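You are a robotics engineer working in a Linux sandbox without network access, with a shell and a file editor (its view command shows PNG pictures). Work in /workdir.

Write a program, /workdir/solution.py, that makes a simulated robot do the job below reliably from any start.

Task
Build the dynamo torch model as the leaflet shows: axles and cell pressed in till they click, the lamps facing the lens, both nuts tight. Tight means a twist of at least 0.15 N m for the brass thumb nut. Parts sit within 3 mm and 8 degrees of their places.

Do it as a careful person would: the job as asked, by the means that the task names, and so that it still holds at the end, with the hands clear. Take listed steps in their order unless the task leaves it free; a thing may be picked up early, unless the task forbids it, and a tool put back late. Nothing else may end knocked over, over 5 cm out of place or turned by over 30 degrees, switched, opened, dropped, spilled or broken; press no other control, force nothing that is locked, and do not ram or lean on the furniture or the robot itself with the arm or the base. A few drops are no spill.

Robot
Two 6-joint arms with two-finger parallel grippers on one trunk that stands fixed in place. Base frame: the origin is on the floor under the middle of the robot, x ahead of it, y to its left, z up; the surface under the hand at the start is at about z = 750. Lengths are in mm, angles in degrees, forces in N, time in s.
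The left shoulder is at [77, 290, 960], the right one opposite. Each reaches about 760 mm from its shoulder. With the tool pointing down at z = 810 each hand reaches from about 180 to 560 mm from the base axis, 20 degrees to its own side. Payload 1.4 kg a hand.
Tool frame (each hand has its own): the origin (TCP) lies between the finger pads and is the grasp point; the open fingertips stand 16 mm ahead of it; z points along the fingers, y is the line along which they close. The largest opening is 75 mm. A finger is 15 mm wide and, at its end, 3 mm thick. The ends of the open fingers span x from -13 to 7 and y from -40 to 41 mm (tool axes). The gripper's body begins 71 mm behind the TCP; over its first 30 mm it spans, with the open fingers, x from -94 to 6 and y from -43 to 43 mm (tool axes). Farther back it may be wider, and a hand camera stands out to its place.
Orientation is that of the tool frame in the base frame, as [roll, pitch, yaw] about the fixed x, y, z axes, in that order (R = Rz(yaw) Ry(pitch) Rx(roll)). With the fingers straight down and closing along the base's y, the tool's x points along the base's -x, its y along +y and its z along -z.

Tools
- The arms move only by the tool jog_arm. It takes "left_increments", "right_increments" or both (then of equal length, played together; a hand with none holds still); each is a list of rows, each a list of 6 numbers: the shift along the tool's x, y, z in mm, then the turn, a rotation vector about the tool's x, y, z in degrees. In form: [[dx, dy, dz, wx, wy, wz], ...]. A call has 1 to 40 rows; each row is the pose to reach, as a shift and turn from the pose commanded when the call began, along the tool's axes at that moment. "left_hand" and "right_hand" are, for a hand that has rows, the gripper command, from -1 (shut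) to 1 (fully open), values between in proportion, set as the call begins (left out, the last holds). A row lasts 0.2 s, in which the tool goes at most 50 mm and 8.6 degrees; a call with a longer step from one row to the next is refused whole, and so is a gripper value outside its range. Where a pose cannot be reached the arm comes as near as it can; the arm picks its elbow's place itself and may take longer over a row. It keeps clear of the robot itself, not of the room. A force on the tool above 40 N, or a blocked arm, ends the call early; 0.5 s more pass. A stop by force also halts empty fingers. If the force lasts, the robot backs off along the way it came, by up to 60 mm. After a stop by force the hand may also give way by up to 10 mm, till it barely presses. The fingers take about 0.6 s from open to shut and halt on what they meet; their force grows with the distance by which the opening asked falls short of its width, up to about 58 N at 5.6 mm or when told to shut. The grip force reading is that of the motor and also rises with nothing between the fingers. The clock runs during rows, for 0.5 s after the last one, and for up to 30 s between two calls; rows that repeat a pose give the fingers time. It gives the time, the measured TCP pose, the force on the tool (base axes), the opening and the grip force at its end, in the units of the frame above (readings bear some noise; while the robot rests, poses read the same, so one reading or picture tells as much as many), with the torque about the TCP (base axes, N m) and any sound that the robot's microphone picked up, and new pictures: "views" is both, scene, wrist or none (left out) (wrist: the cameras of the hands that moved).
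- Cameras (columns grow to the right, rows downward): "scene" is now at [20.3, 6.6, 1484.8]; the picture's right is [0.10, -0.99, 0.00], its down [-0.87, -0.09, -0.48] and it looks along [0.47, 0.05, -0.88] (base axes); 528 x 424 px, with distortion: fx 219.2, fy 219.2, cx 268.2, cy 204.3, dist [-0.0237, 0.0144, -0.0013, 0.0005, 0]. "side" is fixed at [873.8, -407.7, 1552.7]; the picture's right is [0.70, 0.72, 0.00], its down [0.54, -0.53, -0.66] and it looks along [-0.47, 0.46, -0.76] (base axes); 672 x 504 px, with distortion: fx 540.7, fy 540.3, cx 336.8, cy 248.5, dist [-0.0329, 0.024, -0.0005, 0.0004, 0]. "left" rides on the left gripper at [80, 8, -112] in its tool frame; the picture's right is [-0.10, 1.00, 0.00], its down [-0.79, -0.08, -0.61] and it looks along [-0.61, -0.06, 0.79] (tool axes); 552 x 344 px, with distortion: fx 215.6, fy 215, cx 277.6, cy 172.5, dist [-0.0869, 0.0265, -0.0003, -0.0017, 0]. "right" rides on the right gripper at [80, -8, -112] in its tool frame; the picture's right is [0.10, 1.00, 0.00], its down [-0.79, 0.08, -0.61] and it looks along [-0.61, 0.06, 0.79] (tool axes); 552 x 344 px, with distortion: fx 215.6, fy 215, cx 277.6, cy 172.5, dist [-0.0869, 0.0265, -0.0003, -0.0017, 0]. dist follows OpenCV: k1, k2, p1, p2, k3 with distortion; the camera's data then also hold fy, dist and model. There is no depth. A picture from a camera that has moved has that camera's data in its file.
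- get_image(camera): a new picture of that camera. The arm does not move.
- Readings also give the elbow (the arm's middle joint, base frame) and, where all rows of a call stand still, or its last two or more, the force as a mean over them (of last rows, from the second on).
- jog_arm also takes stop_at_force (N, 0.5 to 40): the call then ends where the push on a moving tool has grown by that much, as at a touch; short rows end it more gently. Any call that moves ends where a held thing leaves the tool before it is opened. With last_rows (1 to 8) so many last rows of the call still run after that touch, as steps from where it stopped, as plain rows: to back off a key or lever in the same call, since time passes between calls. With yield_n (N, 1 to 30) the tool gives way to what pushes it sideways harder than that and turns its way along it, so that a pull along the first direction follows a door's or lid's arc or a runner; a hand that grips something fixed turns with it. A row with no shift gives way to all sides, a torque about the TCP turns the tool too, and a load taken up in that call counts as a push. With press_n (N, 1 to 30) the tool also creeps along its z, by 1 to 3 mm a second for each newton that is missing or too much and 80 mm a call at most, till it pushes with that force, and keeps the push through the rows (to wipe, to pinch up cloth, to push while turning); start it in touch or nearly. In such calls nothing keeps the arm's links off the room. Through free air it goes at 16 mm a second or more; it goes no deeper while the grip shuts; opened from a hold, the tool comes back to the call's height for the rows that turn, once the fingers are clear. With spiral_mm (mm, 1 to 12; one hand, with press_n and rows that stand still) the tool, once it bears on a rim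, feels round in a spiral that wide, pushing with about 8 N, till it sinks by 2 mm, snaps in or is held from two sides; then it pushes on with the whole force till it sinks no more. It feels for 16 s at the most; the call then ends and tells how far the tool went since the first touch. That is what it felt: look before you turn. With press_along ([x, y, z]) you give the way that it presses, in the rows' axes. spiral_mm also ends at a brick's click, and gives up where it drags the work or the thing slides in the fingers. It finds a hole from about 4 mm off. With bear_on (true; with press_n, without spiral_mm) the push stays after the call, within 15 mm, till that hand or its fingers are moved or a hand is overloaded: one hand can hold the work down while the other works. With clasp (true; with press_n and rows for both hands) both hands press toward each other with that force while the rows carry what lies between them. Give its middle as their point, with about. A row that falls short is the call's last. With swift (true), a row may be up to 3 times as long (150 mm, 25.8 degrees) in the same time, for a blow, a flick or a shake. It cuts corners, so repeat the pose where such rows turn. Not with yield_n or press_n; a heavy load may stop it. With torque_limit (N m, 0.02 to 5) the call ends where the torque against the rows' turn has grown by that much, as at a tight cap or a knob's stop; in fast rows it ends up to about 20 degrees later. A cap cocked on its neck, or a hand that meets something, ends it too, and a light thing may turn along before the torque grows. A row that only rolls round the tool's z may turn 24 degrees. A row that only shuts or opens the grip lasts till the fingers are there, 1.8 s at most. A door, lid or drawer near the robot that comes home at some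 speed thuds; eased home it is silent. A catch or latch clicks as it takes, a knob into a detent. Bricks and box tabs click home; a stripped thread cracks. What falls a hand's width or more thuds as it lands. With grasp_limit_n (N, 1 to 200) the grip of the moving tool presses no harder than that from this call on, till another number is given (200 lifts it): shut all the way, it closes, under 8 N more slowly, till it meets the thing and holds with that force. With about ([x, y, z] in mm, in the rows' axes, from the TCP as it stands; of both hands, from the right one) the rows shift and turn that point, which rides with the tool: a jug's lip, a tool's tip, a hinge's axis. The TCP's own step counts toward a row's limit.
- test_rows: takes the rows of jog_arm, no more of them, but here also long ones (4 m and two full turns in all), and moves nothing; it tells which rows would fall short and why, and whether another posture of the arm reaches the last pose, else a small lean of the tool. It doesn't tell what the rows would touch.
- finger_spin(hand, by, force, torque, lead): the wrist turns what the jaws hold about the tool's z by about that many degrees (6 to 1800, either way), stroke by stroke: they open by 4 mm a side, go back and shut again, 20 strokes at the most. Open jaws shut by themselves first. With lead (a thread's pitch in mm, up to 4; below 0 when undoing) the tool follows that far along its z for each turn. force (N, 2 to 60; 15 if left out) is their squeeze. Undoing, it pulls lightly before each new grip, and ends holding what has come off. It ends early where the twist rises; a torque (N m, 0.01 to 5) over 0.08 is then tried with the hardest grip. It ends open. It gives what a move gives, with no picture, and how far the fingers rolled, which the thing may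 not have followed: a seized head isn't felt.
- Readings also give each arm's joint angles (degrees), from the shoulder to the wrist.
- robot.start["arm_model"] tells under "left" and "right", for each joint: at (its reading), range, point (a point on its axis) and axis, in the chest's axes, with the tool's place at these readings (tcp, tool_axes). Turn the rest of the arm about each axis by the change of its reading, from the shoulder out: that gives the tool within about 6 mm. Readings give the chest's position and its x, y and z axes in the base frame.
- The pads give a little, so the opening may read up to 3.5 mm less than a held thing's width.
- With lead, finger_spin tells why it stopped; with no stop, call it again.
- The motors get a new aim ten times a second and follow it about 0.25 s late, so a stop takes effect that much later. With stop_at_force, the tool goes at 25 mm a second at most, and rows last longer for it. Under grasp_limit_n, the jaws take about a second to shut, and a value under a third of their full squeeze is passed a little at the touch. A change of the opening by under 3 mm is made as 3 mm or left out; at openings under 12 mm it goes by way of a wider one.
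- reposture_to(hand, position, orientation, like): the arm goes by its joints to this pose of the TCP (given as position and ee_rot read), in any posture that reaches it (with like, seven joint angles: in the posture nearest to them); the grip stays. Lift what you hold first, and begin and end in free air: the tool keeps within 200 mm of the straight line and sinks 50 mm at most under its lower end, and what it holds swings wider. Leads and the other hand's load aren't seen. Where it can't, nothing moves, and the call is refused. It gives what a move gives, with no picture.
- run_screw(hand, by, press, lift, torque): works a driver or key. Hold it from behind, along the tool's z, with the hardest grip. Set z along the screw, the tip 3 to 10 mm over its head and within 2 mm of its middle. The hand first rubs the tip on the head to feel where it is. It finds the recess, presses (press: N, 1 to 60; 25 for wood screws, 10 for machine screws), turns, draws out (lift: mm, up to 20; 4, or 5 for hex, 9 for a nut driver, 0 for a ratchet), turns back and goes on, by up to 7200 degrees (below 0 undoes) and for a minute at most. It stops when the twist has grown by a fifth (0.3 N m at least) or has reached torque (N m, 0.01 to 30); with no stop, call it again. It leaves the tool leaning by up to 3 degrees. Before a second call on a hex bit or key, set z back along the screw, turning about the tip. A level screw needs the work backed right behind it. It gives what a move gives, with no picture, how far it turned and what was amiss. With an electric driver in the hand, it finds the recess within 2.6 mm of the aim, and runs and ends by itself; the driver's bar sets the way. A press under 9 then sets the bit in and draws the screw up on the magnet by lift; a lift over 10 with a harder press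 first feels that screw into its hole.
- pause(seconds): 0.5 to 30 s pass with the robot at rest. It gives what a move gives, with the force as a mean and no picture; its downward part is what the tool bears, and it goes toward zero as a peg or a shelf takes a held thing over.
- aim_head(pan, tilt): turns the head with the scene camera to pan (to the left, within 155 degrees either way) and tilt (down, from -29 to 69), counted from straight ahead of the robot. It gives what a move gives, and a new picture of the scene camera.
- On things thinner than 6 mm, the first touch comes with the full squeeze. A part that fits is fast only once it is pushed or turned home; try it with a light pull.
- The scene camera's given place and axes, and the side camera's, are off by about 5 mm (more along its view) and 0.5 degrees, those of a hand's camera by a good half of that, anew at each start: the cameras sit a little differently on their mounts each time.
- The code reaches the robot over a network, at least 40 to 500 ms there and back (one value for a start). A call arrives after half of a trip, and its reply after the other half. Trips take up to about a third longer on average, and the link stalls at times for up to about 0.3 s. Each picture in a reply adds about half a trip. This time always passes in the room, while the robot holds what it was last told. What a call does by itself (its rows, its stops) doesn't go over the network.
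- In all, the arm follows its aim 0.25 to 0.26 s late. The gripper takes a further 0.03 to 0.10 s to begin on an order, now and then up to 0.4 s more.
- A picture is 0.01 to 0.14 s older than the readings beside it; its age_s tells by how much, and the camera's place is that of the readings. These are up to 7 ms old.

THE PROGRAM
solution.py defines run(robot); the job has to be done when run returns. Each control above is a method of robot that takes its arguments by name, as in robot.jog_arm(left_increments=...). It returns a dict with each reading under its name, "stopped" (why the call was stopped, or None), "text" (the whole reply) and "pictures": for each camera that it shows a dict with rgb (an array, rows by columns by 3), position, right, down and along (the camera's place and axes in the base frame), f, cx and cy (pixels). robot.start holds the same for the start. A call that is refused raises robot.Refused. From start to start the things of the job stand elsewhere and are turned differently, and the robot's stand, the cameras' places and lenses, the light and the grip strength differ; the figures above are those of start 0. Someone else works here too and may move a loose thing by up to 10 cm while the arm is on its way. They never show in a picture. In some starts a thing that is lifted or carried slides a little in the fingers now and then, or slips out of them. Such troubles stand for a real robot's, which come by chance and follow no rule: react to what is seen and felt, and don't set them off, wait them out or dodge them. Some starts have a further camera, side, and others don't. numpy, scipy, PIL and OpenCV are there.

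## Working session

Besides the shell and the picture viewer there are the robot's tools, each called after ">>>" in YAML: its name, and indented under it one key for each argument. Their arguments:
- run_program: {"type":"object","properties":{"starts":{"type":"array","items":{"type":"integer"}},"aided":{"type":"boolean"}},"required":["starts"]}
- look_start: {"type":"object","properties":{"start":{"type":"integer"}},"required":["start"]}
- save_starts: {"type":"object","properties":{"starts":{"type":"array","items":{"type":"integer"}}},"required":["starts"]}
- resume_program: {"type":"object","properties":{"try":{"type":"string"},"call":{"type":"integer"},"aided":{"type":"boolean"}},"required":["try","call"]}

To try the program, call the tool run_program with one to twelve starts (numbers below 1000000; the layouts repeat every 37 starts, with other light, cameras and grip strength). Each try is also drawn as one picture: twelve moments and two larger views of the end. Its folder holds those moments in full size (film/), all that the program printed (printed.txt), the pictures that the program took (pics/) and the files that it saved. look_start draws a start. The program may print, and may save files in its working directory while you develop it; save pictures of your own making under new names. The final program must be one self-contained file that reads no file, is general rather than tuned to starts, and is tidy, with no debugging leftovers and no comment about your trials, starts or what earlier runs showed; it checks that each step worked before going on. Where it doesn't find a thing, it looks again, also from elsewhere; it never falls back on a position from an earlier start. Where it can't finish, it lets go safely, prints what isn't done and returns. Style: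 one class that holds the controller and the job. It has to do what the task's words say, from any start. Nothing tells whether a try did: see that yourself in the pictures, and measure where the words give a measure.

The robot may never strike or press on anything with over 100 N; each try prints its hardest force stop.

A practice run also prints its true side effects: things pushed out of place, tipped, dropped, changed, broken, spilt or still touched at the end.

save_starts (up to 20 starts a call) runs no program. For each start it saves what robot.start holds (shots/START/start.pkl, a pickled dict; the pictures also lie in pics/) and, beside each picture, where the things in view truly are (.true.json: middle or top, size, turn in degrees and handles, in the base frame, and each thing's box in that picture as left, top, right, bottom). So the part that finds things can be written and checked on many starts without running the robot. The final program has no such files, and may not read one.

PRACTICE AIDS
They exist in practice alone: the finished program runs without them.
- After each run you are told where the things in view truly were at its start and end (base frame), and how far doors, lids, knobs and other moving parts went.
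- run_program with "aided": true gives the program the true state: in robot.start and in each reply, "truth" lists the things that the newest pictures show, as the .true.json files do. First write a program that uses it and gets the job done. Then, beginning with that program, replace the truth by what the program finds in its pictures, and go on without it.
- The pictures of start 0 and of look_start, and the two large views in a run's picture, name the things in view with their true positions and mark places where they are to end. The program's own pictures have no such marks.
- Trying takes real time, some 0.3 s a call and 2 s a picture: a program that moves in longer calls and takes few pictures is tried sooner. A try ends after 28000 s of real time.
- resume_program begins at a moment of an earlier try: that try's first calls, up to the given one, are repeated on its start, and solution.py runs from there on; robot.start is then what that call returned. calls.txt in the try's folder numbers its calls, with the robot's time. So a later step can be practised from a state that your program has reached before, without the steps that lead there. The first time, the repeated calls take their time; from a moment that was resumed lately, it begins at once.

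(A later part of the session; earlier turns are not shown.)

```bash
cd /workdir && cat src/a_geometry.py src/b_arm.py src/c_fit.py
```

```text
"""Builds the dynamo torch model with two arms, guided by their wrist cameras."""
from types import SimpleNamespace as Record

import cv2
import numpy as np
from scipy.optimize import least_squares
from scipy.sparse.csgraph import dijkstra
from scipy.spatial.transform import Rotation

X, Y, Z = np.eye(3)


# ---------------------------------------------------------------- rigid frames (mm, degrees)

def turn(vector):
    """Rotation matrix of a rotation vector."""
    return cv2.Rodrigues(np.radians(np.asarray(vector, float)))[0]


def turn_of(matrix):
    """Rotation vector of a rotation matrix."""
    return Rotation.from_matrix(matrix[..., :3, :3]).as_rotvec(degrees=True)


def frame(place=(0, 0, 0), axes=None):
    pose = np.eye(4)
    pose[:3, 3] = place
    if axes is not None:
        pose[:3, :3] = axes
    return pose


def flat(x, y, z, yaw=0.0):
    """An upright frame, turned about the vertical."""
    return frame((x, y, z), turn(Z * yaw))


def inverse(pose):
    return frame(-pose[:3, 3] @ pose[:3, :3], pose[:3, :3].T)


def carry(pose, points):
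    """Points of a frame in the frame's parent."""
    return np.asarray(points, float) @ pose[:3, :3].T + pose[:3, 3]


def nudge(pose, step, pivot=None):
    """The pose shifted by step[:3] and turned by step[3:] about the pivot, in the parent's axes."""
    pivot = pose[:3, 3] if pivot is None else pivot
    axes = turn(step[3:])
    return frame(axes @ (pose[:3, 3] - pivot) + pivot + step[:3], axes @ pose[:3, :3])


def gap(goal, pose):
    """The step that nudges pose to goal."""
    return np.r_[goal[:3, 3] - pose[:3, 3], turn_of(goal[:3, :3] @ pose[:3, :3].T)]


def length(vector):
    return np.linalg.norm(vector, axis=-1)


def unit(vector):
    return vector / np.maximum(length(vector), 1e-9)[..., None]


def heading(vector):
    return np.degrees(np.arctan2(vector[1], vector[0]))


def wrap(angle, period=360.0):
    return (angle + period / 2) % period - period / 2


def angle_between(a, b):
    return np.degrees(np.arccos(np.clip(unit(a) @ unit(b), -1, 1)))


# ---------------------------------------------------------------- shapes: outlines raised to prisms

def circle(radius, x=0.0, y=0.0):
    angle = np.linspace(0, 2 * np.pi, 4 * int(3.5 + radius / 5), endpoint=False)
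    radius *= 1 + (np.pi / len(angle)) ** 2 / 3
    return np.c_[x + radius * np.cos(angle), y + radius * np.sin(angle)]


def oblong(x0, x1, y0, y1, corner=0.0):
    """A rectangle with rounded corners, counter-clockwise from the (x1, y0) corner."""
    points = []
    for k, (x, y) in enumerate(((x1 - corner, y0 + corner), (x1 - corner, y1 - corner),
                                (x0 + corner, y1 - corner), (x0 + corner, y0 + corner))):
        angle = np.radians(90 * k - 90 + np.linspace(0, 90, 6 if corner else 1))
        points += list(np.c_[x + corner * np.cos(angle), y + corner * np.sin(angle)])
    return np.array(points)


def prism(outline, z0, z1, colour, holes=(), pose=None, spacing=2.0):
    """A counter-clockwise outline with holes, raised from z0 to z1, and sample points along its rims."""
    loops = [np.asarray(outline, float)] + [np.asarray(hole, float)[::-1] for hole in holes]
    start = np.vstack(loops)
    side = np.vstack([np.roll(loop, -1, 0) - loop for loop in loops])
    before = np.vstack([loop - np.roll(loop, 1, 0) for loop in loops])
    counts = np.maximum(1, np.round(length(side) / spacing)).astype(int)
    index = np.repeat(np.arange(len(start)), counts)
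    share = np.concatenate([(np.arange(n) + 0.5) / n for n in counts])
    rim = start[index] + side[index] * share[:, None]
    return Record(pose=np.eye(4) if pose is None else pose, start=start, side=side, before=before,
                  low=np.r_[start.min(0), z0], high=np.r_[start.max(0), z1], colour=colour,
                  rim=rim, tangent=unit(side)[index], spacing=spacing,
                  breaks=np.cumsum([len(loop) for loop in loops])[:-1])


def cross2(a, b):
    return a[..., 0] * b[..., 1] - a[..., 1] * b[..., 0]


def placed(shape, pose):
    """The prisms of a shape, each with its pose in the world."""
    return [(solid, pose @ solid.pose) for solid in shape]


def rebased(shape, pose):
    """The same shape in a frame in which its own has this pose."""
    return [Record(**{**vars(solid), "pose": pose @ solid.pose}) for solid in shape]


def blocked(solid, pose, eyes, points, margin):
    """For each eye and each point: whether the box round a solid, grown by a margin, lies between them."""
    start, end = carry(inverse(pose), eyes)[:, None], carry(inverse(pose), points)
    a, b = ((side - start) / (end - start + 1e-9) for side in (solid.low - margin, solid.high + margin))
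    return np.maximum(np.minimum(a, b).max(-1), 0) < np.minimum(np.maximum(a, b).min(-1), 1)


def cast(solids, eye, rays):
    """For each ray: the distance to the first solid that it meets, that solid's index and the surface normal."""
    reach = np.full(len(rays), np.inf)
    which = np.full(len(rays), -1)
    normal = np.zeros((len(rays), 3))
    for number, (solid, pose) in enumerate(solids):
        axes = pose[:3, :3]
        origin = (eye - pose[:3, 3]) @ axes
        local = rays @ axes + 1e-9
        a, b = (solid.low - origin) / local, (solid.high - origin) / local
        enter, leave = np.minimum(a, b).max(1), np.maximum(a, b).min(1)
        index = np.flatnonzero((enter <= leave) & (leave > 0) & (enter < reach))
        if not len(index):
            continue
        local = local[index]
        offset = solid.start - origin[:2]
        facing = cross2(offset, solid.side) < 0
        best, face = np.full(len(index), np.inf), np.zeros((len(index), 3))
        if facing.any():
            side, corner = solid.side[facing], offset[facing]
            slant = cross2(local[:, None], side)
            far = cross2(corner, side) / slant
            along = cross2(corner, local[:, None]) / slant
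            height = origin[2] + far * local[:, 2:]
            far[(far < 0) | (along < 0) | (along > 1) | (height < solid.low[2]) | (height > solid.high[2])] = np.inf
            best = far.min(1)
            face[:, :2] = unit(side)[far.argmin(1)][:, ::-1] * (1, -1)
        if not solid.low[2] <= origin[2] <= solid.high[2]:
            above = origin[2] > solid.high[2]
            far = (b if above else a)[index, 2]
            spot = (local[:, :2] * far[:, None])[:, None] - offset
            straddle = (spot[..., 1] >= 0) != (spot[..., 1] >= solid.side[:, 1])
            left = (cross2(solid.side, spot) > 0) == (solid.side[:, 1] > 0)
            cap = ((straddle & left).sum(1) % 2 == 1) & (far > 0) & (far < best)
            best[cap], face[cap] = far[cap], Z if above else -Z
        nearer = best < reach[index]
        index = index[nearer]
        reach[index], which[index], normal[index] = best[nearer], number, face[nearer] @ axes.T
    return reach, which, normal


def outline_points(solid, pose, eye):
    """Points and directions along the edges of a prism that can show from the eye."""
    origin = (eye - pose[:3, 3]) @ pose[:3, :3]
    facing = cross2(solid.tangent, solid.rim - origin[:2]) > 0
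    points, tangents = [], []
    for z, cap in ((solid.low[2], origin[2] < solid.low[2]), (solid.high[2], origin[2] > solid.high[2])):
        shown = facing | cap
        points.append(np.c_[solid.rim[shown], np.full(shown.sum(), z)])
        tangents.append(np.c_[solid.tangent[shown], np.zeros(shown.sum())])
    offset = solid.start - origin[:2]
    corners = solid.start[(cross2(offset, solid.side) < 0) != (cross2(offset, solid.before) < 0)]
    count = max(1, round((solid.high[2] - solid.low[2]) / solid.spacing))
    for z in solid.low[2] + (np.arange(count) + 0.5) / count * (solid.high[2] - solid.low[2]):
        points.append(np.c_[corners, np.full(len(corners), z)])
        tangents.append(np.tile(Z, (len(corners), 1)))
    return carry(pose, np.vstack(points)), np.vstack(tangents) @ pose[:3, :3].T


# ---------------------------------------------------------------- cameras

def make_view(picture):
    """A picture with its lens and the pose that the robot gives for it."""
    axes = Rotation.from_matrix(np.array([picture["right"], picture["down"], picture["along"]], float).T)
    return Record(rgb=np.ascontiguousarray(picture["rgb"]), gain=np.ones(3, np.float32),
                  pose=frame(picture["position"], axes.as_matrix()),
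                  focal=np.array([picture["f"], picture.get("fy", picture["f"])], float),
                  centre=np.array([picture["cx"], picture["cy"]], float),
                  dist=np.array(picture.get("dist", np.zeros(5)), float), hidden=None, solids=[])


def move_view(view, move):
    view.pose, view.solids = move @ view.pose, [(solid, move @ pose) for solid, pose in view.solids]


def distort(view, plain):
    k1, k2, p1, p2, k3 = view.dist
    x, y = plain[..., 0], plain[..., 1]
    r2 = x * x + y * y
    gain = 1 + r2 * (k1 + r2 * (k2 + r2 * k3))
    return np.stack([x * gain + 2 * p1 * x * y + p2 * (r2 + 2 * x * x),
                     y * gain + p1 * (r2 + 2 * y * y) + 2 * p2 * x * y], -1)


def project(view, points):
    local = (points - view.pose[:3, 3]) @ view.pose[:3, :3]
    plain = np.clip(local[..., :2] / np.maximum(local[..., 2:], 1.0), -3, 3)
    return distort(view, plain) * view.focal + view.centre


def rays_of(view, pixels):
    seen = (np.asarray(pixels, float) - view.centre) / view.focal
    plain = seen.copy()
    for _ in range(6):
        plain += seen - distort(view, plain)
    return unit(np.concatenate([plain, np.ones_like(plain[..., :1])], -1)) @ view.pose[:3, :3].T


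def on_level(view, pixels, z):
    """Where the rays through the pixels meet the height z."""
    rays, eye = rays_of(view, pixels), view.pose[:3, 3]
    return eye + rays * ((z - eye[2]) / np.minimum(rays[..., 2:], -1e-3))


def in_sight(view, pixels, border=2):
    """Which pixels lie in the picture and aren't covered by the hand."""
    rows, columns = view.rgb.shape[:2]
    u, v = np.round(pixels[..., 0]).astype(int), np.round(pixels[..., 1]).astype(int)
    inside = (u >= border) & (u < columns - border) & (v >= border) & (v < rows - border)
    if view.hidden is not None:
        inside &= ~view.hidden[np.clip(v, 0, rows - 1), np.clip(u, 0, columns - 1)]
    return inside


def sample(view, pixels):
    """The balanced colours at a two-dimensional array of pixels."""
    pixels = pixels.astype(np.float32)
    return cv2.remap(view.rgb, pixels, None, cv2.INTER_LINEAR, borderMode=cv2.BORDER_REPLICATE) * view.gain


# ---------------------------------------------------------------- arm kinematics

DOWN = np.diag([-1.0, 1.0, -1.0])
MOVING_JOINTS = [0, 1, 3, 4, 5, 6]
SQUARE_POSTURE = np.array([0.0, 0.0, 90.0, 90.0, 90.0, 0.0])


def spin(axis, angles):
    """Rotation matrices about one unit axis for an array of angles."""
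    angles = np.radians(np.asarray(angles, float))[..., None, None]
    cross = np.cross(np.eye(3), axis)
    return np.eye(3) + np.sin(angles) * cross + (1 - np.cos(angles)) * (cross @ cross)


def frames(places, axes):
    poses = np.zeros(np.broadcast_shapes(places.shape[:-1], axes.shape[:-2]) + (4, 4))
    poses[..., :3, :3], poses[..., :3, 3], poses[..., 3, 3] = axes, places, 1
    return poses


def forward(chain, angles):
    """The tool's pose at these joint angles, with each joint's point and axis."""
    moved, points, axes = np.eye(4), [], []
    for k, (point, axis) in enumerate(zip(chain.points, chain.axes)):
        about = spin(axis, angles[..., k] - chain.angles[k])
        moved = moved @ frames(point - about @ point, about)
        points.append(moved[..., :3, :3] @ point + moved[..., :3, 3])
        axes.append(moved[..., :3, :3] @ axis)
    return moved @ chain.tool, np.stack(points, -2), np.stack(axes, -2)


def make_chain(start, hand):
    """An arm's joints in the base frame, brought to the square posture, with the lengths that its inverse needs."""
    model, chest = start["arm_model"][hand], np.array(start["chest position"], float)
    at, limits, points, axes = (np.array(model[key], float)[MOVING_JOINTS] for key in ("at", "range", "point", "axis"))
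    given = Record(angles=at, points=points + chest, axes=unit(axes),
                   tool=frame(chest + model["tcp"], Rotation.from_matrix(np.array(model["tool_axes"]).T).as_matrix()))
    tool, points, axes = forward(given, SQUARE_POSTURE)
    points[:, 1], points[2, 0] = points[0, 1], points[1, 0]
    wrist = np.array([points[3, 0], points[0, 1], points[4, 2]])
    points[5] = wrist
    limits[2, 0] = heading((points[3] - points[2])[::2]) + 10
    return Record(angles=SQUARE_POSTURE, points=points, axes=np.round(axes), limits=limits,
                  tool=frame((tool[0, 3], points[0, 1], tool[2, 3]), DOWN),
                  wrist=(wrist - tool[:3, 3]) * (-1, 0, -1))


def backward(chain, poses):
    """The joint angles for tool poses; a pose out of reach gives angles beyond the limits."""
    base, shoulder, elbow, bend = chain.points[:4]
    wrist = poses[..., :3, :3] @ chain.wrist + poses[..., :3, 3] - base
    swing = np.degrees(np.arctan2(wrist[..., 1], wrist[..., 0]))
    m = spin(Z, -swing) @ poses[..., :3, :3] @ DOWN
    pitch = np.arctan2(m[..., 0, 2], m[..., 2, 2])
    drop = bend[2] - chain.points[5, 2]
    out = length(wrist[..., :2]) + base[0] - shoulder[0] + drop * np.sin(pitch)
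    up = wrist[..., 2] + base[2] - shoulder[2] + drop * np.cos(pitch)
    upper, fore = length(elbow - shoulder), length(bend - elbow)
    cosine = (out ** 2 + up ** 2 - upper ** 2 - fore ** 2) / (2 * upper * fore)
    fold = np.arccos(np.clip(cosine, -1, 1))
    lift = np.arctan2(out, up) - np.arctan2(fore * np.sin(fold), upper + fore * np.cos(fold))
    kink = np.arctan2(bend[2] - elbow[2], bend[0] - elbow[0])
    return np.stack([swing * chain.axes[0, 2], np.degrees(lift), np.degrees(fold + kink),
                     np.degrees(pitch - lift - fold - kink) + 180,
                     90 - np.degrees(np.arcsin(np.clip(m[..., 1, 2], -1, 1))) * chain.axes[4, 0],
                     np.degrees(np.arctan2(m[..., 1, 0], m[..., 1, 1])) * chain.axes[5, 2]], -1)


# An arm's errors: its joints' zeros, their give under the arm's weight, the camera's mount, the arm's foot, the
# shift that makes up for the zeros in the trimmed posture (it fades as the arm stretches) and the first joint's play.
ZEROS, GIVE, MOUNT, FOOT = (slice(k, k + 6) for k in range(0, 24, 6))
TRIM, FADE, PLAY = slice(24, 27), 27, 28
USUAL_ERRORS = np.array([0, 0, .4, 0, 0, 0, 0, .05, -.02, .26, .26, 0] + [0] * 12 + [0, 0, -0.9, 27, 0.08])
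ERROR_SPREAD = np.array([1, 1, 1, 3, 3, 3, .01, .04, .08, .25, .3, .01, 3, 3, 3, .3, .3, .3,
                         10, 10, 5, .4, .5, .6, 1.7, 1.7, 1.7, 3, .04])
TRIMMED_POSTURE = np.array([0.0, 32.0, 124.0, 24.0, 90.0, 0.0])
LINK_MASSES = np.array([0.8, 1.0, 0.4, 0.8])
LINKS_CARRIED = np.arange(6)[:, None] <= np.array([1, 2, 3, 5])


def sag(chain, errors, angles):
    """By how much the links' angles differ from the motors'."""
    tool, points, axes = forward(chain, angles)
    middles = np.stack([points[..., 1:3, :].mean(-2), points[..., 2:4, :].mean(-2), points[..., 4, :],
                        tool[..., :3, :] @ (-30, 0, -80, 1)], -2)
    moment = ((middles[..., None, :, :] - points[..., None, :]) * (LINKS_CARRIED * LINK_MASSES)[..., None]).sum(-2)
    return errors[ZEROS] + errors[GIVE] * (np.cross(moment, -0.00981 * Z) * axes).sum(-1)


def trim(chain, errors, angles=None):
    """The shift of the tool that comes on top of the joints' errors."""
    tools = forward(chain, TRIMMED_POSTURE + np.outer((0, 1), sag(chain, errors, TRIMMED_POSTURE)))[0]
    shift = tools[0, :3, 3] - tools[1, :3, 3] + errors[TRIM]
    if angles is None:
        return shift
    shoulder, elbow, wrist = np.moveaxis(forward(chain, angles)[1][..., 1:4, :], -2, 0)
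    fold = length(np.cross(unit(elbow - shoulder), unit(wrist - elbow)))
    return shift * np.minimum(1, errors[FADE] * fold / (np.abs(unit(wrist - shoulder) @ shift) + 1e-6))[..., None]


def shifted(poses, shift):
    return frames(poses[..., :3, 3] + shift, poses[..., :3, :3])


def foot_of(errors):
    return nudge(np.eye(4), errors[FOOT], np.array([350.0, 0.0, 780.0]))


def true_tool(chain, errors, angles, slack=0.0):
    """Where the tool truly is at these motor angles; slack is the side (-1 to 1) that the first motor pushed last."""
    links = angles + sag(chain, errors, angles) - np.multiply.outer(slack * errors[PLAY], np.eye(6)[0])
    return foot_of(errors) @ shifted(forward(chain, links)[0], trim(chain, errors, angles))


def motor_angles(chain, errors, poses):
    """The motor angles that truly bring the tool to the poses."""
    poses, shift = inverse(foot_of(errors)) @ poses, trim(chain, errors)
    for _ in range(6):
        links = backward(chain, shifted(poses, -shift))
        angles = links - sag(chain, errors, links - errors[ZEROS])
        shift, before = trim(chain, errors, angles), shift
        if np.abs(shift - before).max() < 0.05:
            break
    return angles


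def joint_room(chain, errors, poses):
    """By how many degrees the poses stay within the joints' limits, both as they are and as they are read."""
    poses = inverse(foot_of(errors)) @ poses
    angles = np.stack([backward(chain, poses), backward(chain, shifted(poses, -trim(chain, errors))) - errors[ZEROS]])
    return np.minimum(angles - chain.limits[:, 0], chain.limits[:, 1] - angles).min((0, -1))


def sighting_misses(chain, errors, mount, sightings):
    """How far each sighting of a landmark puts it from its place."""
    angles, slack, seen, places = (np.array([vars(s)[key] for s in sightings])
                                   for key in ("angles", "slack", "seen", "place"))
    implied = true_tool(chain, errors, angles, slack) @ nudge(mount, errors[MOUNT]) @ seen
    return np.c_[implied[:, :3, 3] - places[:, :3, 3], turn_of(places[:, :3, :3].swapaxes(1, 2) @ implied[:, :3, :3])]


def fit_errors(chain, errors, mount, sightings):
    """The arm's errors that best explain its camera's sightings of landmarks."""
    def residuals(scaled):
        misses = sighting_misses(chain, USUAL_ERRORS + scaled * ERROR_SPREAD, mount, sightings)
        misses = (misses / [0.5, 0.5, 0.4, 0.4, 0.15, 0.12]).ravel()
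        return np.r_[misses / (1 + (misses / 3) ** 2) ** 0.25, scaled]

    return USUAL_ERRORS + least_squares(residuals, (errors - USUAL_ERRORS) / ERROR_SPREAD, max_nfev=20).x * ERROR_SPREAD


# ---------------------------------------------------------------- fitting shapes to pictures

def shade(solids, which, normal):
    """The colours that hit surfaces should show; NaN where that can't be told, as on bright metal."""
    table = np.array([COLOURS[solid.colour] for solid, _ in solids] + [COLOURS["table"]], float)
    upward = np.where(which < 0, 1.0, np.clip(normal[:, 2], 0, 1))
    return table[which] * (0.5 + 0.5 * upward)[:, None]


def find_edges(view, shape, pose, around=(), most=500):
    """The edge points of a shape that should show in a view, with the colour step expected across each."""
    eye, own = view.pose[:3, 3], placed(shape, pose)
    found = [outline_points(solid, place, eye) for solid, place in own]
    points, tangents = np.vstack([f[0] for f in found]), np.vstack([f[1] for f in found])
    pixels = project(view, points)
    run = project(view, points + tangents) - pixels
    keep = np.flatnonzero(in_sight(view, pixels, 4) & (length(run) > 0.15))
    keep = keep[::max(1, len(keep) // (2 * most))]
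    points, tangents, pixels, run = points[keep], tangents[keep], pixels[keep], run[keep]
    across = unit(run)[:, ::-1] * (1, -1)
    solids = own + list(around) + view.solids
    rays = rays_of(view, np.vstack([pixels - 0.8 * across, pixels, pixels + 0.8 * across]))
    reach, which, normal = cast(solids, eye, rays)
    colours = shade(solids, which, normal).reshape(3, -1, 3)
    reach, which = reach.reshape(3, -1), which.reshape(3, -1)
    distance = length(points - eye)
    mine = (which >= 0) & (which < len(own))
    covered = (reach[1] < distance - 0.8) | (~mine & (reach < distance - 4)).any(0)
    step = colours[2] - colours[0]
    unknown = np.isnan(step).any(1)
    strength = np.where(unknown, 0.3, length(np.nan_to_num(step)) / (length(np.nan_to_num(colours).sum(0)) / 3 + 30))
    normal = normal.reshape(3, -1, 3)
    crease = (which[0] != which[2]) | ((normal[0] * normal[2]).sum(1) < 0.7)
    mirrored = (np.isnan(colours[..., 0]) & (normal[..., 2] < 0.5))[::2].any(0) & (mine[0] != mine[2])
    keep = ~covered & (strength > 0.12) & (mine[0] | mine[2]) & crease
    return Record(view=view, points=carry(inverse(pose), points[keep]), tangents=tangents[keep] @ pose[:3, :3],
                  step=unit(np.nan_to_num(step[keep])), unknown=unknown[keep],
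                  weight=(np.minimum(length(run), 1.5) * np.where(mirrored, 0.4, 1))[keep])


def measure_edges(edges, pose, span):
    """For each edge point: its normal in the picture, and the contrast along it from -span to span pixels."""
    view, points = edges.view, carry(pose, edges.points)
    pixels = project(view, points)
    along = unit(project(view, points + edges.tangents @ pose[:3, :3].T) - pixels)
    across = along[:, ::-1] * (1, -1)
    offsets = np.arange(-2 * span - 2, 2 * span + 3) / 2
    line = pixels[:, None] + across[:, None] * offsets[:, None]
    profile = sum(sample(view, line + k * along[:, None]) for k in (-1, 0, 1)) / 3
    step = profile[:, 4:] + profile[:, 3:-1] - profile[:, 1:-3] - profile[:, :-4]
    level = length(profile[:, 2:-2].mean(1))[:, None] + 60
    contrast = np.where(edges.unknown[:, None], length(step), (step * edges.step[:, None]).sum(2)) / (2 * level)
    return points, across, contrast * in_sight(view, line[:, 2:-2], 1)


def edge_offsets(contrast, span):
    """The likeliest edge in each contrast profile: its offset in pixels and how clear it is (0 to 1)."""
    offsets = np.arange(-2 * span + 1, 2 * span) / 2
    middle = contrast[:, 1:-1]
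    peak = (middle >= contrast[:, :-2]) & (middle > contrast[:, 2:])
    merit = np.where(peak, np.minimum(middle, 0.1 + 0.4 * middle), 0) * np.exp(-(offsets / span) ** 2)
    best, rows = merit.argmax(1), np.arange(len(contrast))
    a, b, c = (contrast[rows, best + k] for k in range(3))
    shift = np.clip(0.25 * (a - c) / np.minimum(a - 2 * b + c, -1e-6), -0.25, 0.25)
    return offsets[best] + shift, np.clip((b - 0.02) / 0.08, 0, 1) * (merit[rows, best] > 0)


def pixel_jacobian(view, points, across, pivot):
    """How far the points move along their normals in the picture for a nudge about the pivot."""
    pixels = project(view, points)
    shift = np.stack([((project(view, points + 0.1 * axis) - pixels) * across).sum(1) * 10 for axis in (X, Y, Z)], 1)
    return np.c_[shift, np.radians(np.cross(points - pivot, shift))]


def fit_shape(views, shape, pose, spread, around=(), spans=(6, 4, 3, 2, 2), home=None):
    """Moves a shape till its edges lie on those of the pictures.

    spread is how far it may be from home, as six standard deviations or as a covariance of the nudge.
    The result holds the pose, the share of edges that were found, and that share in the weakest direction.
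    """
    home = pose if home is None else home
    spread = np.asarray(spread, float)
    prior = np.linalg.inv(spread) if spread.ndim == 2 else np.diag(spread ** -2.0)
    result = Record(pose=pose, share=0.0, weakest=0.0, count=0)
    edge_sets, drift = [], np.inf
    for span in spans:
        if drift > 1.5:
            edge_sets, drift = [find_edges(view, shape, pose, around) for view in views], 0.0
            edge_sets = [edges for edges in edge_sets if len(edges.points) > 3]
            if not edge_sets:
                return result
        rows, misses, clear, weights = [], [], [], []
        for edges in edge_sets:
            points, across, contrast = measure_edges(edges, pose, span)
            miss, clarity = edge_offsets(contrast, span)
            rows.append(pixel_jacobian(edges.view, points, across, pose[:3, 3]))
            misses.append(miss)
            clear.append(clarity)
            weights.append(edges.weight)
        rows, misses, clear, weights = np.vstack(rows), *map(np.concatenate, (misses, clear, weights))
        step, pull = np.zeros(6), prior @ gap(home, pose)
        for scale in np.geomspace(span, max(0.6, span / 4), 6):
            weight = weights * clear / (1 + ((misses - rows @ step) / scale) ** 2) ** 2
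            information = (rows * weight[:, None]).T @ rows
            step = np.linalg.solve(information + prior, rows.T @ (weight * misses) + pull)
        pose = nudge(pose, step)
        drift += np.abs(rows @ step).max()
        found = weights * clear * np.exp(-((misses - rows @ step) / 1.2) ** 2)
        share, shifts = found.sum() / weights.sum(), rows[:, :3]
        shown, due = ((shifts.T * w) @ shifts + 0.03 * w @ length(shifts) ** 2 * np.eye(3) for w in (found, weights))
        result = Record(pose=pose, share=share, weakest=np.linalg.eigvals(np.linalg.solve(due, shown)).real.min(),
                        count=found.sum())
    return result
```

```bash
cd /workdir && cat src/d_models.py src/e_find.py src/f_space.py
```

```text
# ---------------------------------------------------------------- the things of the job (mm)

TABLE_TOP, BOARD_TOP = 750.0, 760.0
METAL = (np.nan, np.nan, np.nan)
COLOURS = dict(table=(200, 200, 200), board=(215, 195, 155), brown=(144, 112, 86), blue=(76, 119, 179), steel=METAL,
               orange=(225, 115, 65), black=(55, 55, 58), white=(225, 225, 225), copper=(175, 100, 55),
               grey=(80, 80, 84), yellow=(195, 170, 90), red=(190, 50, 45), green=(55, 135, 70),
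               amber=(205, 188, 120), glass=(125, 165, 170), brass=(190, 145, 45), hand=(45, 45, 47),
               hole=(60, 58, 55), silver=(170, 170, 170))

# The case's frame: x toward the lens, y away from the lever's side, z up from what it stands on.
FLOOR = 26.0
HOLE_A, HOLE_B, HOLE_LEVER = (-70.3, 17.1), (-18.0, 31.7), (15.2, -24.0)
STUDS, CELL_RING = ((-128.8, 12.4), (62.35, 12.4)), (30.2, 40.4)


def disc(radius, z0, z1, colour, bore=0.0, at=(0.0, 0.0)):
    return prism(circle(radius, *at), z0, z1, colour, [circle(bore, *at)] if bore else [])


def block(x0, x1, y0, y1, z0, z1, colour, wall=0.0, spacing=2.0):
    hollow = [oblong(x0 + wall, x1 - wall, y0 + wall, y1 - wall)] if wall else []
    return prism(oblong(x0, x1, y0, y1), z0, z1, colour, hollow, spacing=spacing)


def case_shape():
    outer, inner = oblong(-145.8, 145.8, -42.9, 67.7, 14.1), oblong(-142.7, 142.7, -39.8, 64.6, 10.9)
    rim = np.vstack([[4.2, -42.9], outer, [-75.6, -42.9], [-75.6, -39.8], inner[::-1], [4.2, -39.8]])
    holes = [circle(4.3, *at) for at in (HOLE_A, HOLE_B, HOLE_LEVER)]
    return [block(-155, 155, -78, 78, 2.4, FLOOR - 8, "brown", spacing=3),
            prism(outer, FLOOR - 8, FLOOR, "blue", holes, spacing=3),
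            prism(rim, FLOOR, FLOOR + 8.6, "blue", spacing=3),
            block(42.5, 74.2, -34.8, -13.4, FLOOR, FLOOR + 8.1, "blue", 2.6, 3),
            *(block(x0, x1, -16.1, 40.8, FLOOR, FLOOR + 10.9, "blue", 2.6, 3)
              for x0, x1 in ((77.0, 94.0), (99.1, 126.0), (128.3, 140.0))),
            disc(14.7, FLOOR, FLOOR + 7.7, "blue", 11.8, CELL_RING),
            *(disc(2.9, FLOOR, FLOOR + 64.5, "steel", at=at) for at in STUDS),
            *(disc(2.7, FLOOR - 8, FLOOR + 10.8, "steel", at=at) for at in ((-85.4, -47.7), (-82.8, -70.7)))]


CASE = case_shape()

# The board's frame lies on its top, with the axes of the robot's base when it stands square.
CUPS = ((132, -215), (132, -270), (132, -325))
BOARD = [block(-163, 177, -378, 378, -10, 0, "board", spacing=6),
         *(disc(8.6, 0, 16, "board", 5.6, at) for at in CUPS),
         *(disc(2.5, 0, 10, "board", at=(67, y)) for y in (-215, -270)),
         *(block(-46.7, 10.7, y - half, y + half, 0, 9, "board", 2.4)
           for y, half in ((-210, 8.4), (-275, 13.5), (-340, 6))),
         *(block(105, 169, y - 4, y + 4, 0, 14, "board") for y in (-60, 60))]
CLUTTER = [block(70, 300, -680, -433, -10, 16, "board"), block(-110, 90, -660, -455, -10, 50, "red"),
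           block(235, 420, 255, 460, -10, 70, "orange"), block(280, 600, -900, 900, -10, 500, "white")]
TABLE = block(-205, 235, -445, 460, -30, -10, "table", spacing=6)
BLANKET = block(-230, 235, -430, 460, 0, 52, "table", spacing=50)
STAND = block(-200, 166, -435, 435, 805, 866, "black", spacing=50)
OVERHANG = 12.0
COLUMNS = [disc(radius, 866, 1500, "black", at=(x, y)) for radius, x, y in ((78, 60, -300), (95, 0, 0), (78, 60, 300))]


# A part's frame lies in the middle of its underside, with the axes of the case when it is fitted.
SIDEWAYS = frame(axes=np.array([Y, Z, X]).T)
HALF_TURN, UPSIDE_DOWN = turn(Z * 180), turn(Y * 180)
ON_SIDE, ON_FACE = turn(X * 90), turn(Y * 90)
LEVER_HANDLE = flat(0, 0, 0, 199.5)


def stub(radius, x0, x1, colour, y, z):
    return prism(circle(radius, y, z), x0, x1, colour, pose=SIDEWAYS)


def arc(radius, first, last, count):
    angle = np.radians(np.linspace(first, last, count))
    return radius * np.c_[np.cos(angle), np.sin(angle)]


def lever_shape():
    outline = np.vstack([arc(11.6, 37, 323, 16), arc(69.5, -5.8, -53.2, 9), arc(83.2, -53.2, -4.8, 9),
                         arc(7, -90, 90, 7) + (118.4, 0)])
    return [prism(outline, 0, 10, "orange", [circle(4.1)], LEVER_HANDLE)]


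def surface_points(shape, spacing):
    """Points on the rims and sides of a shape."""
    points = []
    for solid in shape:
        rim = solid.rim[::max(1, round(spacing / solid.spacing))]
        for z in np.linspace(solid.low[2], solid.high[2], 2 + int((solid.high[2] - solid.low[2]) / (2 * spacing))):
            points.append(carry(solid.pose, np.c_[rim, np.full(len(rim), z)]))
    return np.vstack(points)


def make_kind(name, shape, holds, round=False, twins=(), lookalikes=(), marks=(), lying=(), colour=None, bore=0.0,
              clarity=0.75, body=None):
    """A kind of part.

    holds are the places where it can be pinched. twins are the turns that leave it the same, lookalikes those that
    only its marks tell apart, and lying those that bring it to its other ways of resting. clarity is the share of
    its edges that good pictures show. body is its solid core, where teeth make it look wider.
    """
    points = surface_points(body or shape, 4 if len(shape[0].rim) < 150 else 8)
    middle = (points.min(0) + points.max(0)) / 2

    def about_middle(turns):
        return [frame(middle - axes @ middle, axes) for axes in (np.eye(3), *turns)]

    return Record(name=name, shape=shape, holds=holds, round=round, points=points, middle=middle, marks=marks,
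                  height=points[:, 2].max(), radius=length(points - middle).max(), twins=about_middle(twins),
                  lookalikes=about_middle(lookalikes), attitudes=[np.eye(3), *lying], colour=colour or shape[0].colour,
                  rests=[axes @ other for axes in (np.eye(3), *lying) if np.abs(axes).max(0).min() > 0.99
                         for other in (np.eye(3), *lookalikes)],
                  bore=bore, clarity=clarity, toothed=bool(body), grips=None)


def spot_mark(pose, inner, outer, contrast):
    """A round spot on the face whose normal is the pose's z: a ring within it differs from a ring round it."""
    rings = np.vstack([arc(radius, 0, 330, 12) for radius in (inner, outer)])
    return Record(points=carry(pose, np.c_[rings, np.zeros(24)]), weights=np.repeat([1, -1], 12) / 12,
                  normal=pose[:3, 2], contrast=contrast)


def rib_mark(pose, halves, period, contrast):
    """Ribs that run along y on the face whose normal is the pose's z."""
    x, y = (values.ravel() for values in np.meshgrid(*(np.linspace(-half, half, 4 * half + 1) for half in halves)))
    wave = np.exp(2j * np.pi * x / period) * np.cos(0.5 * np.pi * x / halves[0])
    return Record(points=carry(pose, np.c_[x, y, 0 * x]), weights=2 * (wave - wave.mean()) / np.abs(wave).sum(),
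                  normal=pose[:3, 2], contrast=contrast)


def hold(width, axis, across, heights, pose=None):
    """Two faces that lie a width apart along x or y: their extent the other way, and upward."""
    return Record(width=width, across=across, heights=heights,
                  pose=(np.eye(4) if pose is None else pose) @ flat(0, 0, 0, 90 * (axis == "x")))


def wheel(name, radius, height, colour, bore=0.0, shape=None, clarity=0.75, teeth=0.0):
    return make_kind(name, shape or [disc(radius + teeth, 0, height, colour, bore)],
                     [hold(2 * radius, "y", (0, 0), (0, height))], round=True, twins=[UPSIDE_DOWN],
                     lying=[ON_FACE] * (radius < 20), colour=colour, bore=bore, clarity=clarity,
                     body=[disc(radius, 0, height, colour)] if teeth else None)


def box_holds(length_x, length_y, height):
    return [hold(length_x, "x", (-length_y / 2, length_y / 2), (0, height)),
            hold(length_y, "y", (-length_x / 2, length_x / 2), (0, height))]


AXLE = wheel("axle", 4, 54, "steel", shape=[disc(3.6, 0, 54, "steel")], clarity=0.62)
AXLE_END = [disc(3.6, 38, 54, "steel")]
COIL = wheel("coil", 22, 11, "copper", 4.1, [disc(22, 0, 1.6, "grey"), disc(20, 1.6, 9.4, "copper"),
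                                             disc(22, 9.4, 11, "grey", 4.1), disc(18.2, -0.05, 11.05, "copper", 8.8)])
BLACK_PINION = wheel("black pinion", 11.4, 24, "black", 4.3, clarity=0.62, teeth=1.5)
WHITE_PINION = wheel("white pinion", 11.2, 14, "white", 4.3, clarity=0.58, teeth=1.5)
FLYWHEEL = wheel("flywheel", 26.8, 12, "steel", 4.1)
SLEEVE = wheel("sleeve", 7.9, 48, "black", 3.3)
LEVER = make_kind("lever", lever_shape(), [hold(14, "y", (14, 66), (0, 10), LEVER_HANDLE),
                                           hold(14, "y", (86, 118), (0, 10), LEVER_HANDLE)],
                  lying=[UPSIDE_DOWN], bore=4.1)
GEAR = make_kind("yellow gear", [disc(42.5, 0, 8.3, "yellow"), disc(11.1, 8.3, 19, "yellow", 4.1)],
                 [hold(22, "y", (0, 0), (8.3, 19))], round=True, bore=4.1, clarity=0.5)
SWITCH = make_kind("switch", [block(-12, 12, -7, 7, 0, 20.3, "red")], box_holds(24, 14, 20), twins=[HALF_TURN],
                   lookalikes=[UPSIDE_DOWN], marks=[rib_mark(frame((0, 0, 20.3)), (10, 4), 4.2, 0.012)],
                   lying=[ON_SIDE, ON_FACE])
CELL = make_kind("cell", [disc(10.8, 0, 23.5, "green"), disc(7, 23.5, 24.5, "silver")],
                 [hold(22, "y", (0, 0), (0, 23.5))], round=True, lookalikes=[UPSIDE_DOWN],
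                 marks=[spot_mark(frame((0, 0, 24)), 3.5, 9, 0.17)], lying=[ON_FACE])
LAMP_BOARD = make_kind("lamp board", [block(-4.9, 4.9, -25, 25, 0, 11.7, "black"),
                                      block(-1.5, 1.5, -25, 25, 11.7, 40, "green"),
                                      *(stub(3.9, 1.5, 11, "white", y, 24.7) for y in (-15, 0, 15))],
                       [hold(50, "y", (-1.5, 1.5), (0, 40))], lying=[ON_FACE, ON_FACE.T], colour="green", clarity=0.6)
REFLECTOR = make_kind("reflector", [block(-10, 10, -25, 25, 0, 36, "steel")], box_holds(20, 50, 36),
                      lookalikes=[HALF_TURN, UPSIDE_DOWN, HALF_TURN @ UPSIDE_DOWN], lying=[ON_FACE],
                      marks=[spot_mark(frame((10 * side, y, 24.4), turn(Y * 90 * side)), inner, outer, 0.2)
                             for side, inner, outer in ((1, 4.8, 7.8), (-1, 1.2, 5)) for y in (-15, 0, 15)])
LENS = make_kind("lens", [block(-2.5, 2.5, -25, 25, 0, 40, "amber")], box_holds(5, 50, 40),
                 twins=[HALF_TURN, UPSIDE_DOWN, HALF_TURN @ UPSIDE_DOWN], lying=[ON_FACE], clarity=0.62)
COVER = make_kind("cover", [prism(oblong(-110, 110, -27, 27, 12), 0, 5, "glass", [circle(3.5, x) for x in (-95.5, 95.5)])],
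                  [hold(54, "y", (-60, 60), (0, 5))], twins=[HALF_TURN, UPSIDE_DOWN, HALF_TURN @ UPSIDE_DOWN],
                  clarity=0.62)
NUT = make_kind("nut", [disc(12, 6, 15, "brass", 3), disc(5.5, 0, 6, "brass", 3)], [hold(24, "y", (0, 0), (6, 15))],
                round=True, lying=[turn(Y * 42), ON_FACE, UPSIDE_DOWN], bore=3.0, clarity=0.68)


def make_step(kind, place, z, travel, click=False):
    """One part's place in the case's frame; it is guided over the last millimetres of its travel down to it."""
    span = 0 if kind.round or kind is LEVER else np.abs(kind.points[:, :2]).max()
    return Record(kind=kind, seat=frame((*place, z)), travel=travel, click=click, span=span, part=None, done=False)


AXLE_TOP, STUD_TOP, COVER_TOP, THREAD = FLOOR + 46, FLOOR + 64.5, FLOOR + 53, 5.0
LEAFLET = [*((AXLE, hole, FLOOR - 8, 8, True) for hole in (HOLE_A, HOLE_B, HOLE_LEVER)),
           *((kind, hole, z, AXLE_TOP - z) for kind, hole, z in (
               (COIL, HOLE_B, FLOOR), (BLACK_PINION, HOLE_A, FLOOR), (LEVER, HOLE_LEVER, FLOOR),
               (FLYWHEEL, HOLE_B, FLOOR + 11), (GEAR, HOLE_A, FLOOR + 24), (WHITE_PINION, HOLE_B, FLOOR + 23))),
           (SWITCH, (58.35, -24.1), FLOOR, 8.1), (CELL, CELL_RING, FLOOR, 7.7, True),
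           *((kind, (x, 12.35), FLOOR, 10.9) for kind, x in ((LAMP_BOARD, 85.5), (REFLECTOR, 112.55), (LENS, 134.15))),
           *((SLEEVE, stud, FLOOR, STUD_TOP - FLOOR) for stud in STUDS),
           (COVER, np.mean(STUDS, 0), FLOOR + 48, STUD_TOP - FLOOR - 48),
           *((NUT, stud, COVER_TOP + THREAD, STUD_TOP - COVER_TOP - THREAD) for stud in STUDS)]

# The holders on the board, and the order in which loose parts are looked for: the most distinct ones first.
HOLDERS = [*((AXLE, flat(*cup, 0)) for cup in CUPS), (LENS, flat(-18, -340, 0, -90)), (COVER, flat(137, 0, 14, -90))]
SEARCH_ORDER = [COVER, LEVER, GEAR, COIL, SWITCH, CELL, LAMP_BOARD, NUT, LENS, BLACK_PINION, SLEEVE, WHITE_PINION,
                FLYWHEEL, REFLECTOR, AXLE]


# ---------------------------------------------------------------- finding things

def make_grid(middle, reach, cell):
    """Points of a level grid round a middle, as rows along x and columns along y."""
    x, y = (m + np.arange(-r, r + cell / 2, cell) for m, r in zip(middle[:2], reach))
    return np.stack(np.broadcast_arrays(x[:, None], y[None], 0.0), -1)


def scan(views, shape, pose, offsets, around, span):
    """How well a shape's edges would match the pictures at each offset from a pose (0 to 1)."""
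    total, weight = np.zeros(len(offsets)), 1e-6
    for view in views:
        edges = find_edges(view, shape, pose, around, 25)
        if len(edges.points) < 4:
            continue
        points = carry(pose, edges.points)
        run = project(view, points + edges.tangents @ pose[:3, :3].T) - project(view, points)
        across, pixels = span * unit(run)[:, ::-1] * (1, -1), project(view, points + offsets[:, None])
        ahead, behind = sample(view, pixels + across), sample(view, pixels - across)
        step = np.where(edges.unknown, 0.7 * length(ahead - behind), ((ahead - behind) * edges.step).sum(-1))
        contrast = np.clip(step / (length(ahead + behind) / 2 + 60) / 0.2, -0.5, 1)
        total += (contrast * in_sight(view, pixels)) @ edges.weight
        weight += edges.weight.sum()
    return total / weight


def find_oblong(evidence, grid, halves, yaws):
    """The level pose of the oblong that has most evidence along the inside of its rim and least along the outside."""
    cell = grid[1, 0, 0] - grid[0, 0, 0]
    window, guesses = make_grid((0, 0), [cell * (length(halves) // cell + 6)] * 2, cell), []
    for yaw in yaws:
        beyond = (np.abs(window @ turn(Z * yaw))[..., :2] - halves).max(-1)
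        band = (-np.clip(beyond / cell, -1, 1) * (np.abs(beyond) < 28)).astype(np.float32)
        score = cv2.filter2D(evidence.astype(np.float32), -1, band, borderType=cv2.BORDER_CONSTANT)
        guesses.append((score.max(), *grid.reshape(-1, 3)[score.argmax(), :2], yaw))
    _, x, y, yaw = max(guesses)
    return flat(x, y, BOARD_TOP, yaw)


def find_case(views, around, spread):
    """The best fit of the case anywhere in the pictures, found by its blue tray."""
    grid, blue = make_grid((420, 80), (360, 600), 6) + Z * (BOARD_TOP + FLOOR), 0
    for view in views:
        pixels = project(view, grid)
        red, _, bluish = np.moveaxis(sample(view, pixels), -1, 0)
        blue += in_sight(view, pixels) * np.where(bluish > 1.45 * red + 6, 1, -0.3)
    tray = find_oblong(blue, grid, (146, 55), np.arange(0, 180, 4.0))
    poses = [tray @ flat(0, 0, 0, half) @ frame((0, -12.4, 0)) for half in (0, 180)]
    return max((fit_shape(views, CASE, pose, spread, around, (14, 10, 8, 6, 4, 3, 2, 2)) for pose in poses),
               key=lambda fit: fit.share)


def find_board(view, around):
    """The best fit of the wooden board on the white table."""
    grid = make_grid((420, 80), (330, 660), 6) + Z * BOARD_TOP
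    pixels = project(view, grid)
    colours = sample(view, pixels) + 1
    warmth = np.log(colours[..., 0] / colours[..., 2])
    bright = in_sight(view, pixels) & (colours[..., 0] > 0.6 * np.percentile(colours[..., 0], 80))
    wooden = np.clip((warmth - np.percentile(warmth[bright], 20) - 0.12) / 0.08, -1, 1)
    pose = find_oblong(wooden * bright, grid, (170, 378), np.arange(-20, 21, 2.0)) @ frame((-7, 0, 0))
    return fit_shape([view], BOARD, pose, (5, 5, 0.01, 0.01, 0.01, 1), around, (3, 2, 2))


# ---------------------------------------------------------------- the hand and the room that it needs

FINGERTIP = 16.0
FINGER_FACE = np.array([(7, 16), (-6, 16), (-25, -3), (-54, -33), (-95, -49), (-95, -70), (7, -70)], float)
MAP_CORNER, MAP_SIZE = np.array([0.0, -800.0]), (900, 1600)
TIGHT, ROOMY = (1.5, 3, 8, 38), (4, 8, 16, 48)


def finger_points(face, opening, swept=0.0):
    """Points on the sides of both fingers over (x, z) points of their face, and of their pads once they have shut."""
    thick = np.clip(0.168 * (7 - face[:, 0]) + 0.36 * (FINGERTIP - face[:, 1]) - 2.5, 3, 28)
    return np.array([np.c_[face[:, 0], side * (opening / 2 + 0 * thick + out), face[:, 1]]
                     for side in (-1, 1) for out in (0, thick, -swept / 2)[:2 + bool(swept)]])


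def face_samples(spacing, z0, z1):
    """Points that cover a band of a finger's face."""
    points = []
    for z in np.linspace(z0, z1, int(np.ceil((z1 - z0) / spacing)) + 1):
        far = np.interp(z, FINGER_FACE[5:0:-1, 1], FINGER_FACE[5:0:-1, 0])
        points += [(x, z) for x in np.linspace(far, 7, int(np.ceil((7 - far) / spacing)) + 1)]
    return np.array(points)


def box_points(*spans, spacing):
    """Points that cover the surface of a box."""
    axes = [np.linspace(low, high, int(np.ceil((high - low) / spacing)) + 1) for low, high in spans]
    points = np.stack(np.meshgrid(*axes), -1).reshape(-1, 3)
    return points[(points[:, :, None] == np.array(spans)).any((1, 2))]


TIP_SAMPLES, FINGER_SAMPLES = face_samples(6.5, -4, FINGERTIP), face_samples(11, -49, -10)
BODY_POINTS = np.vstack([box_points((-94, 6), (-43, 43), (-101, -71), spacing=30),
                         box_points((68, 92), (-20, 20), (-124, -100), spacing=24),
                         np.linspace((60, 0, -120), (0, 0, -140), 5)])


def hand_points(opening, load=(), swept=0.0):
    """Points of the hand in the tool's frame, grouped by the margin that they need: tips, fingers and load, body."""
    return [finger_points(TIP_SAMPLES, opening, swept).reshape(-1, 3),
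            np.vstack([finger_points(FINGER_SAMPLES, opening, swept).reshape(-1, 3), np.reshape(load, (-1, 3))]),
            np.vstack([BODY_POINTS, finger_points(FINGER_FACE[-2:], opening).reshape(-1, 3)])]


def hand_mask(view, tool, opening):
    """The pixels of a wrist picture that the hand covers."""
    mask = np.zeros(view.rgb.shape[:2], np.uint8)
    fingers = finger_points(np.delete(FINGER_FACE, 4, 0) * (1, 1), opening).reshape(2, -1, 3)
    palm = box_points((-94, 10), (-50, 50), (-80, -62), spacing=15)
    for points in (*fingers, palm):
        cv2.fillConvexPoly(mask, cv2.convexHull(np.round(project(view, carry(tool, points))).astype(np.int32)), 1)
    return cv2.dilate(mask, np.ones((5, 5), np.uint8)) > 0


def corners_of(solid, pose):
    return carry(pose, np.vstack([np.c_[solid.start, np.full(len(solid.start), z)]
                                  for z in (solid.low[2], solid.high[2])]))


def height_map(solids):
    """The height of what stands on each square millimetre, in tenths of a millimetre."""
    heights = np.full(MAP_SIZE[::-1], 10 * TABLE_TOP, np.int16)
    for corners, solid, pose in sorted(((corners_of(*s), *s) for s in solids), key=lambda item: item[0][:, 2].max()):
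        flat_points = np.round((corners[:, :2] - MAP_CORNER) * 8).astype(np.int32)
        if abs(pose[2, 2]) > 0.99:
            loops = np.split(flat_points[:len(solid.start)], solid.breaks)
        else:
            loops = [cv2.convexHull(flat_points)]
        cv2.fillPoly(heights, loops, int(10 * corners[:, 2].max()), shift=3)
    return {0: heights}


def height_at(maps, points, margin=0):
    """The greatest height within a margin of each point."""
    if margin not in maps:
        size = 2 * int(margin) + 1
        brush = cv2.getStructuringElement(cv2.MORPH_ELLIPSE if margin < 20 else cv2.MORPH_RECT, (size, size))
        maps[margin] = cv2.dilate(maps[0], brush)
    u = np.clip((points[..., 0] - (MAP_CORNER[0] - 0.5)).astype(np.int32), 0, MAP_SIZE[0] - 1)
    v = np.clip((points[..., 1] - (MAP_CORNER[1] - 0.5)).astype(np.int32), 0, MAP_SIZE[1] - 1)
    return maps[margin][v, u] * np.float32(0.1)


def clearance(maps, chain, poses, groups, margins):
    """How far the hand and wrist stay above everything at each pose, less their margins."""
    least = np.full(len(poses), np.inf)
    joints = forward(chain, backward(chain, poses))[1]
    wrist = np.stack([joints[:, 3], joints[:, 5], joints[:, 5] + 1.5 * (joints[:, 4] - joints[:, 5]),
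                      poses[:, :3] @ (-44, 0, -120, 1)], 1)
    for group, margin, lift in zip(groups, margins, TIGHT):
        alive = np.flatnonzero(least > -10)
        for batch in np.array_split(alive, 1 + len(alive) // 1500):
            local = np.c_[group, np.ones(len(group))].astype(np.float32)
            points = local @ poses[batch, :3].transpose(0, 2, 1).astype(np.float32)
            heights = height_at(maps, points, margin)
            beneath = (heights > STAND.high[2] - 8) & (points[..., 2] < STAND.low[2] - 15)
            heights[beneath] = height_at(maps, points[beneath] + OVERHANG * X, margin)
            least[batch] = np.minimum(least[batch], (points[..., 2] - heights).min(1) - lift)
    return np.minimum(least, (wrist[..., 2] - height_at(maps, wrist, margins[3])).min(1) - TIGHT[3])
```

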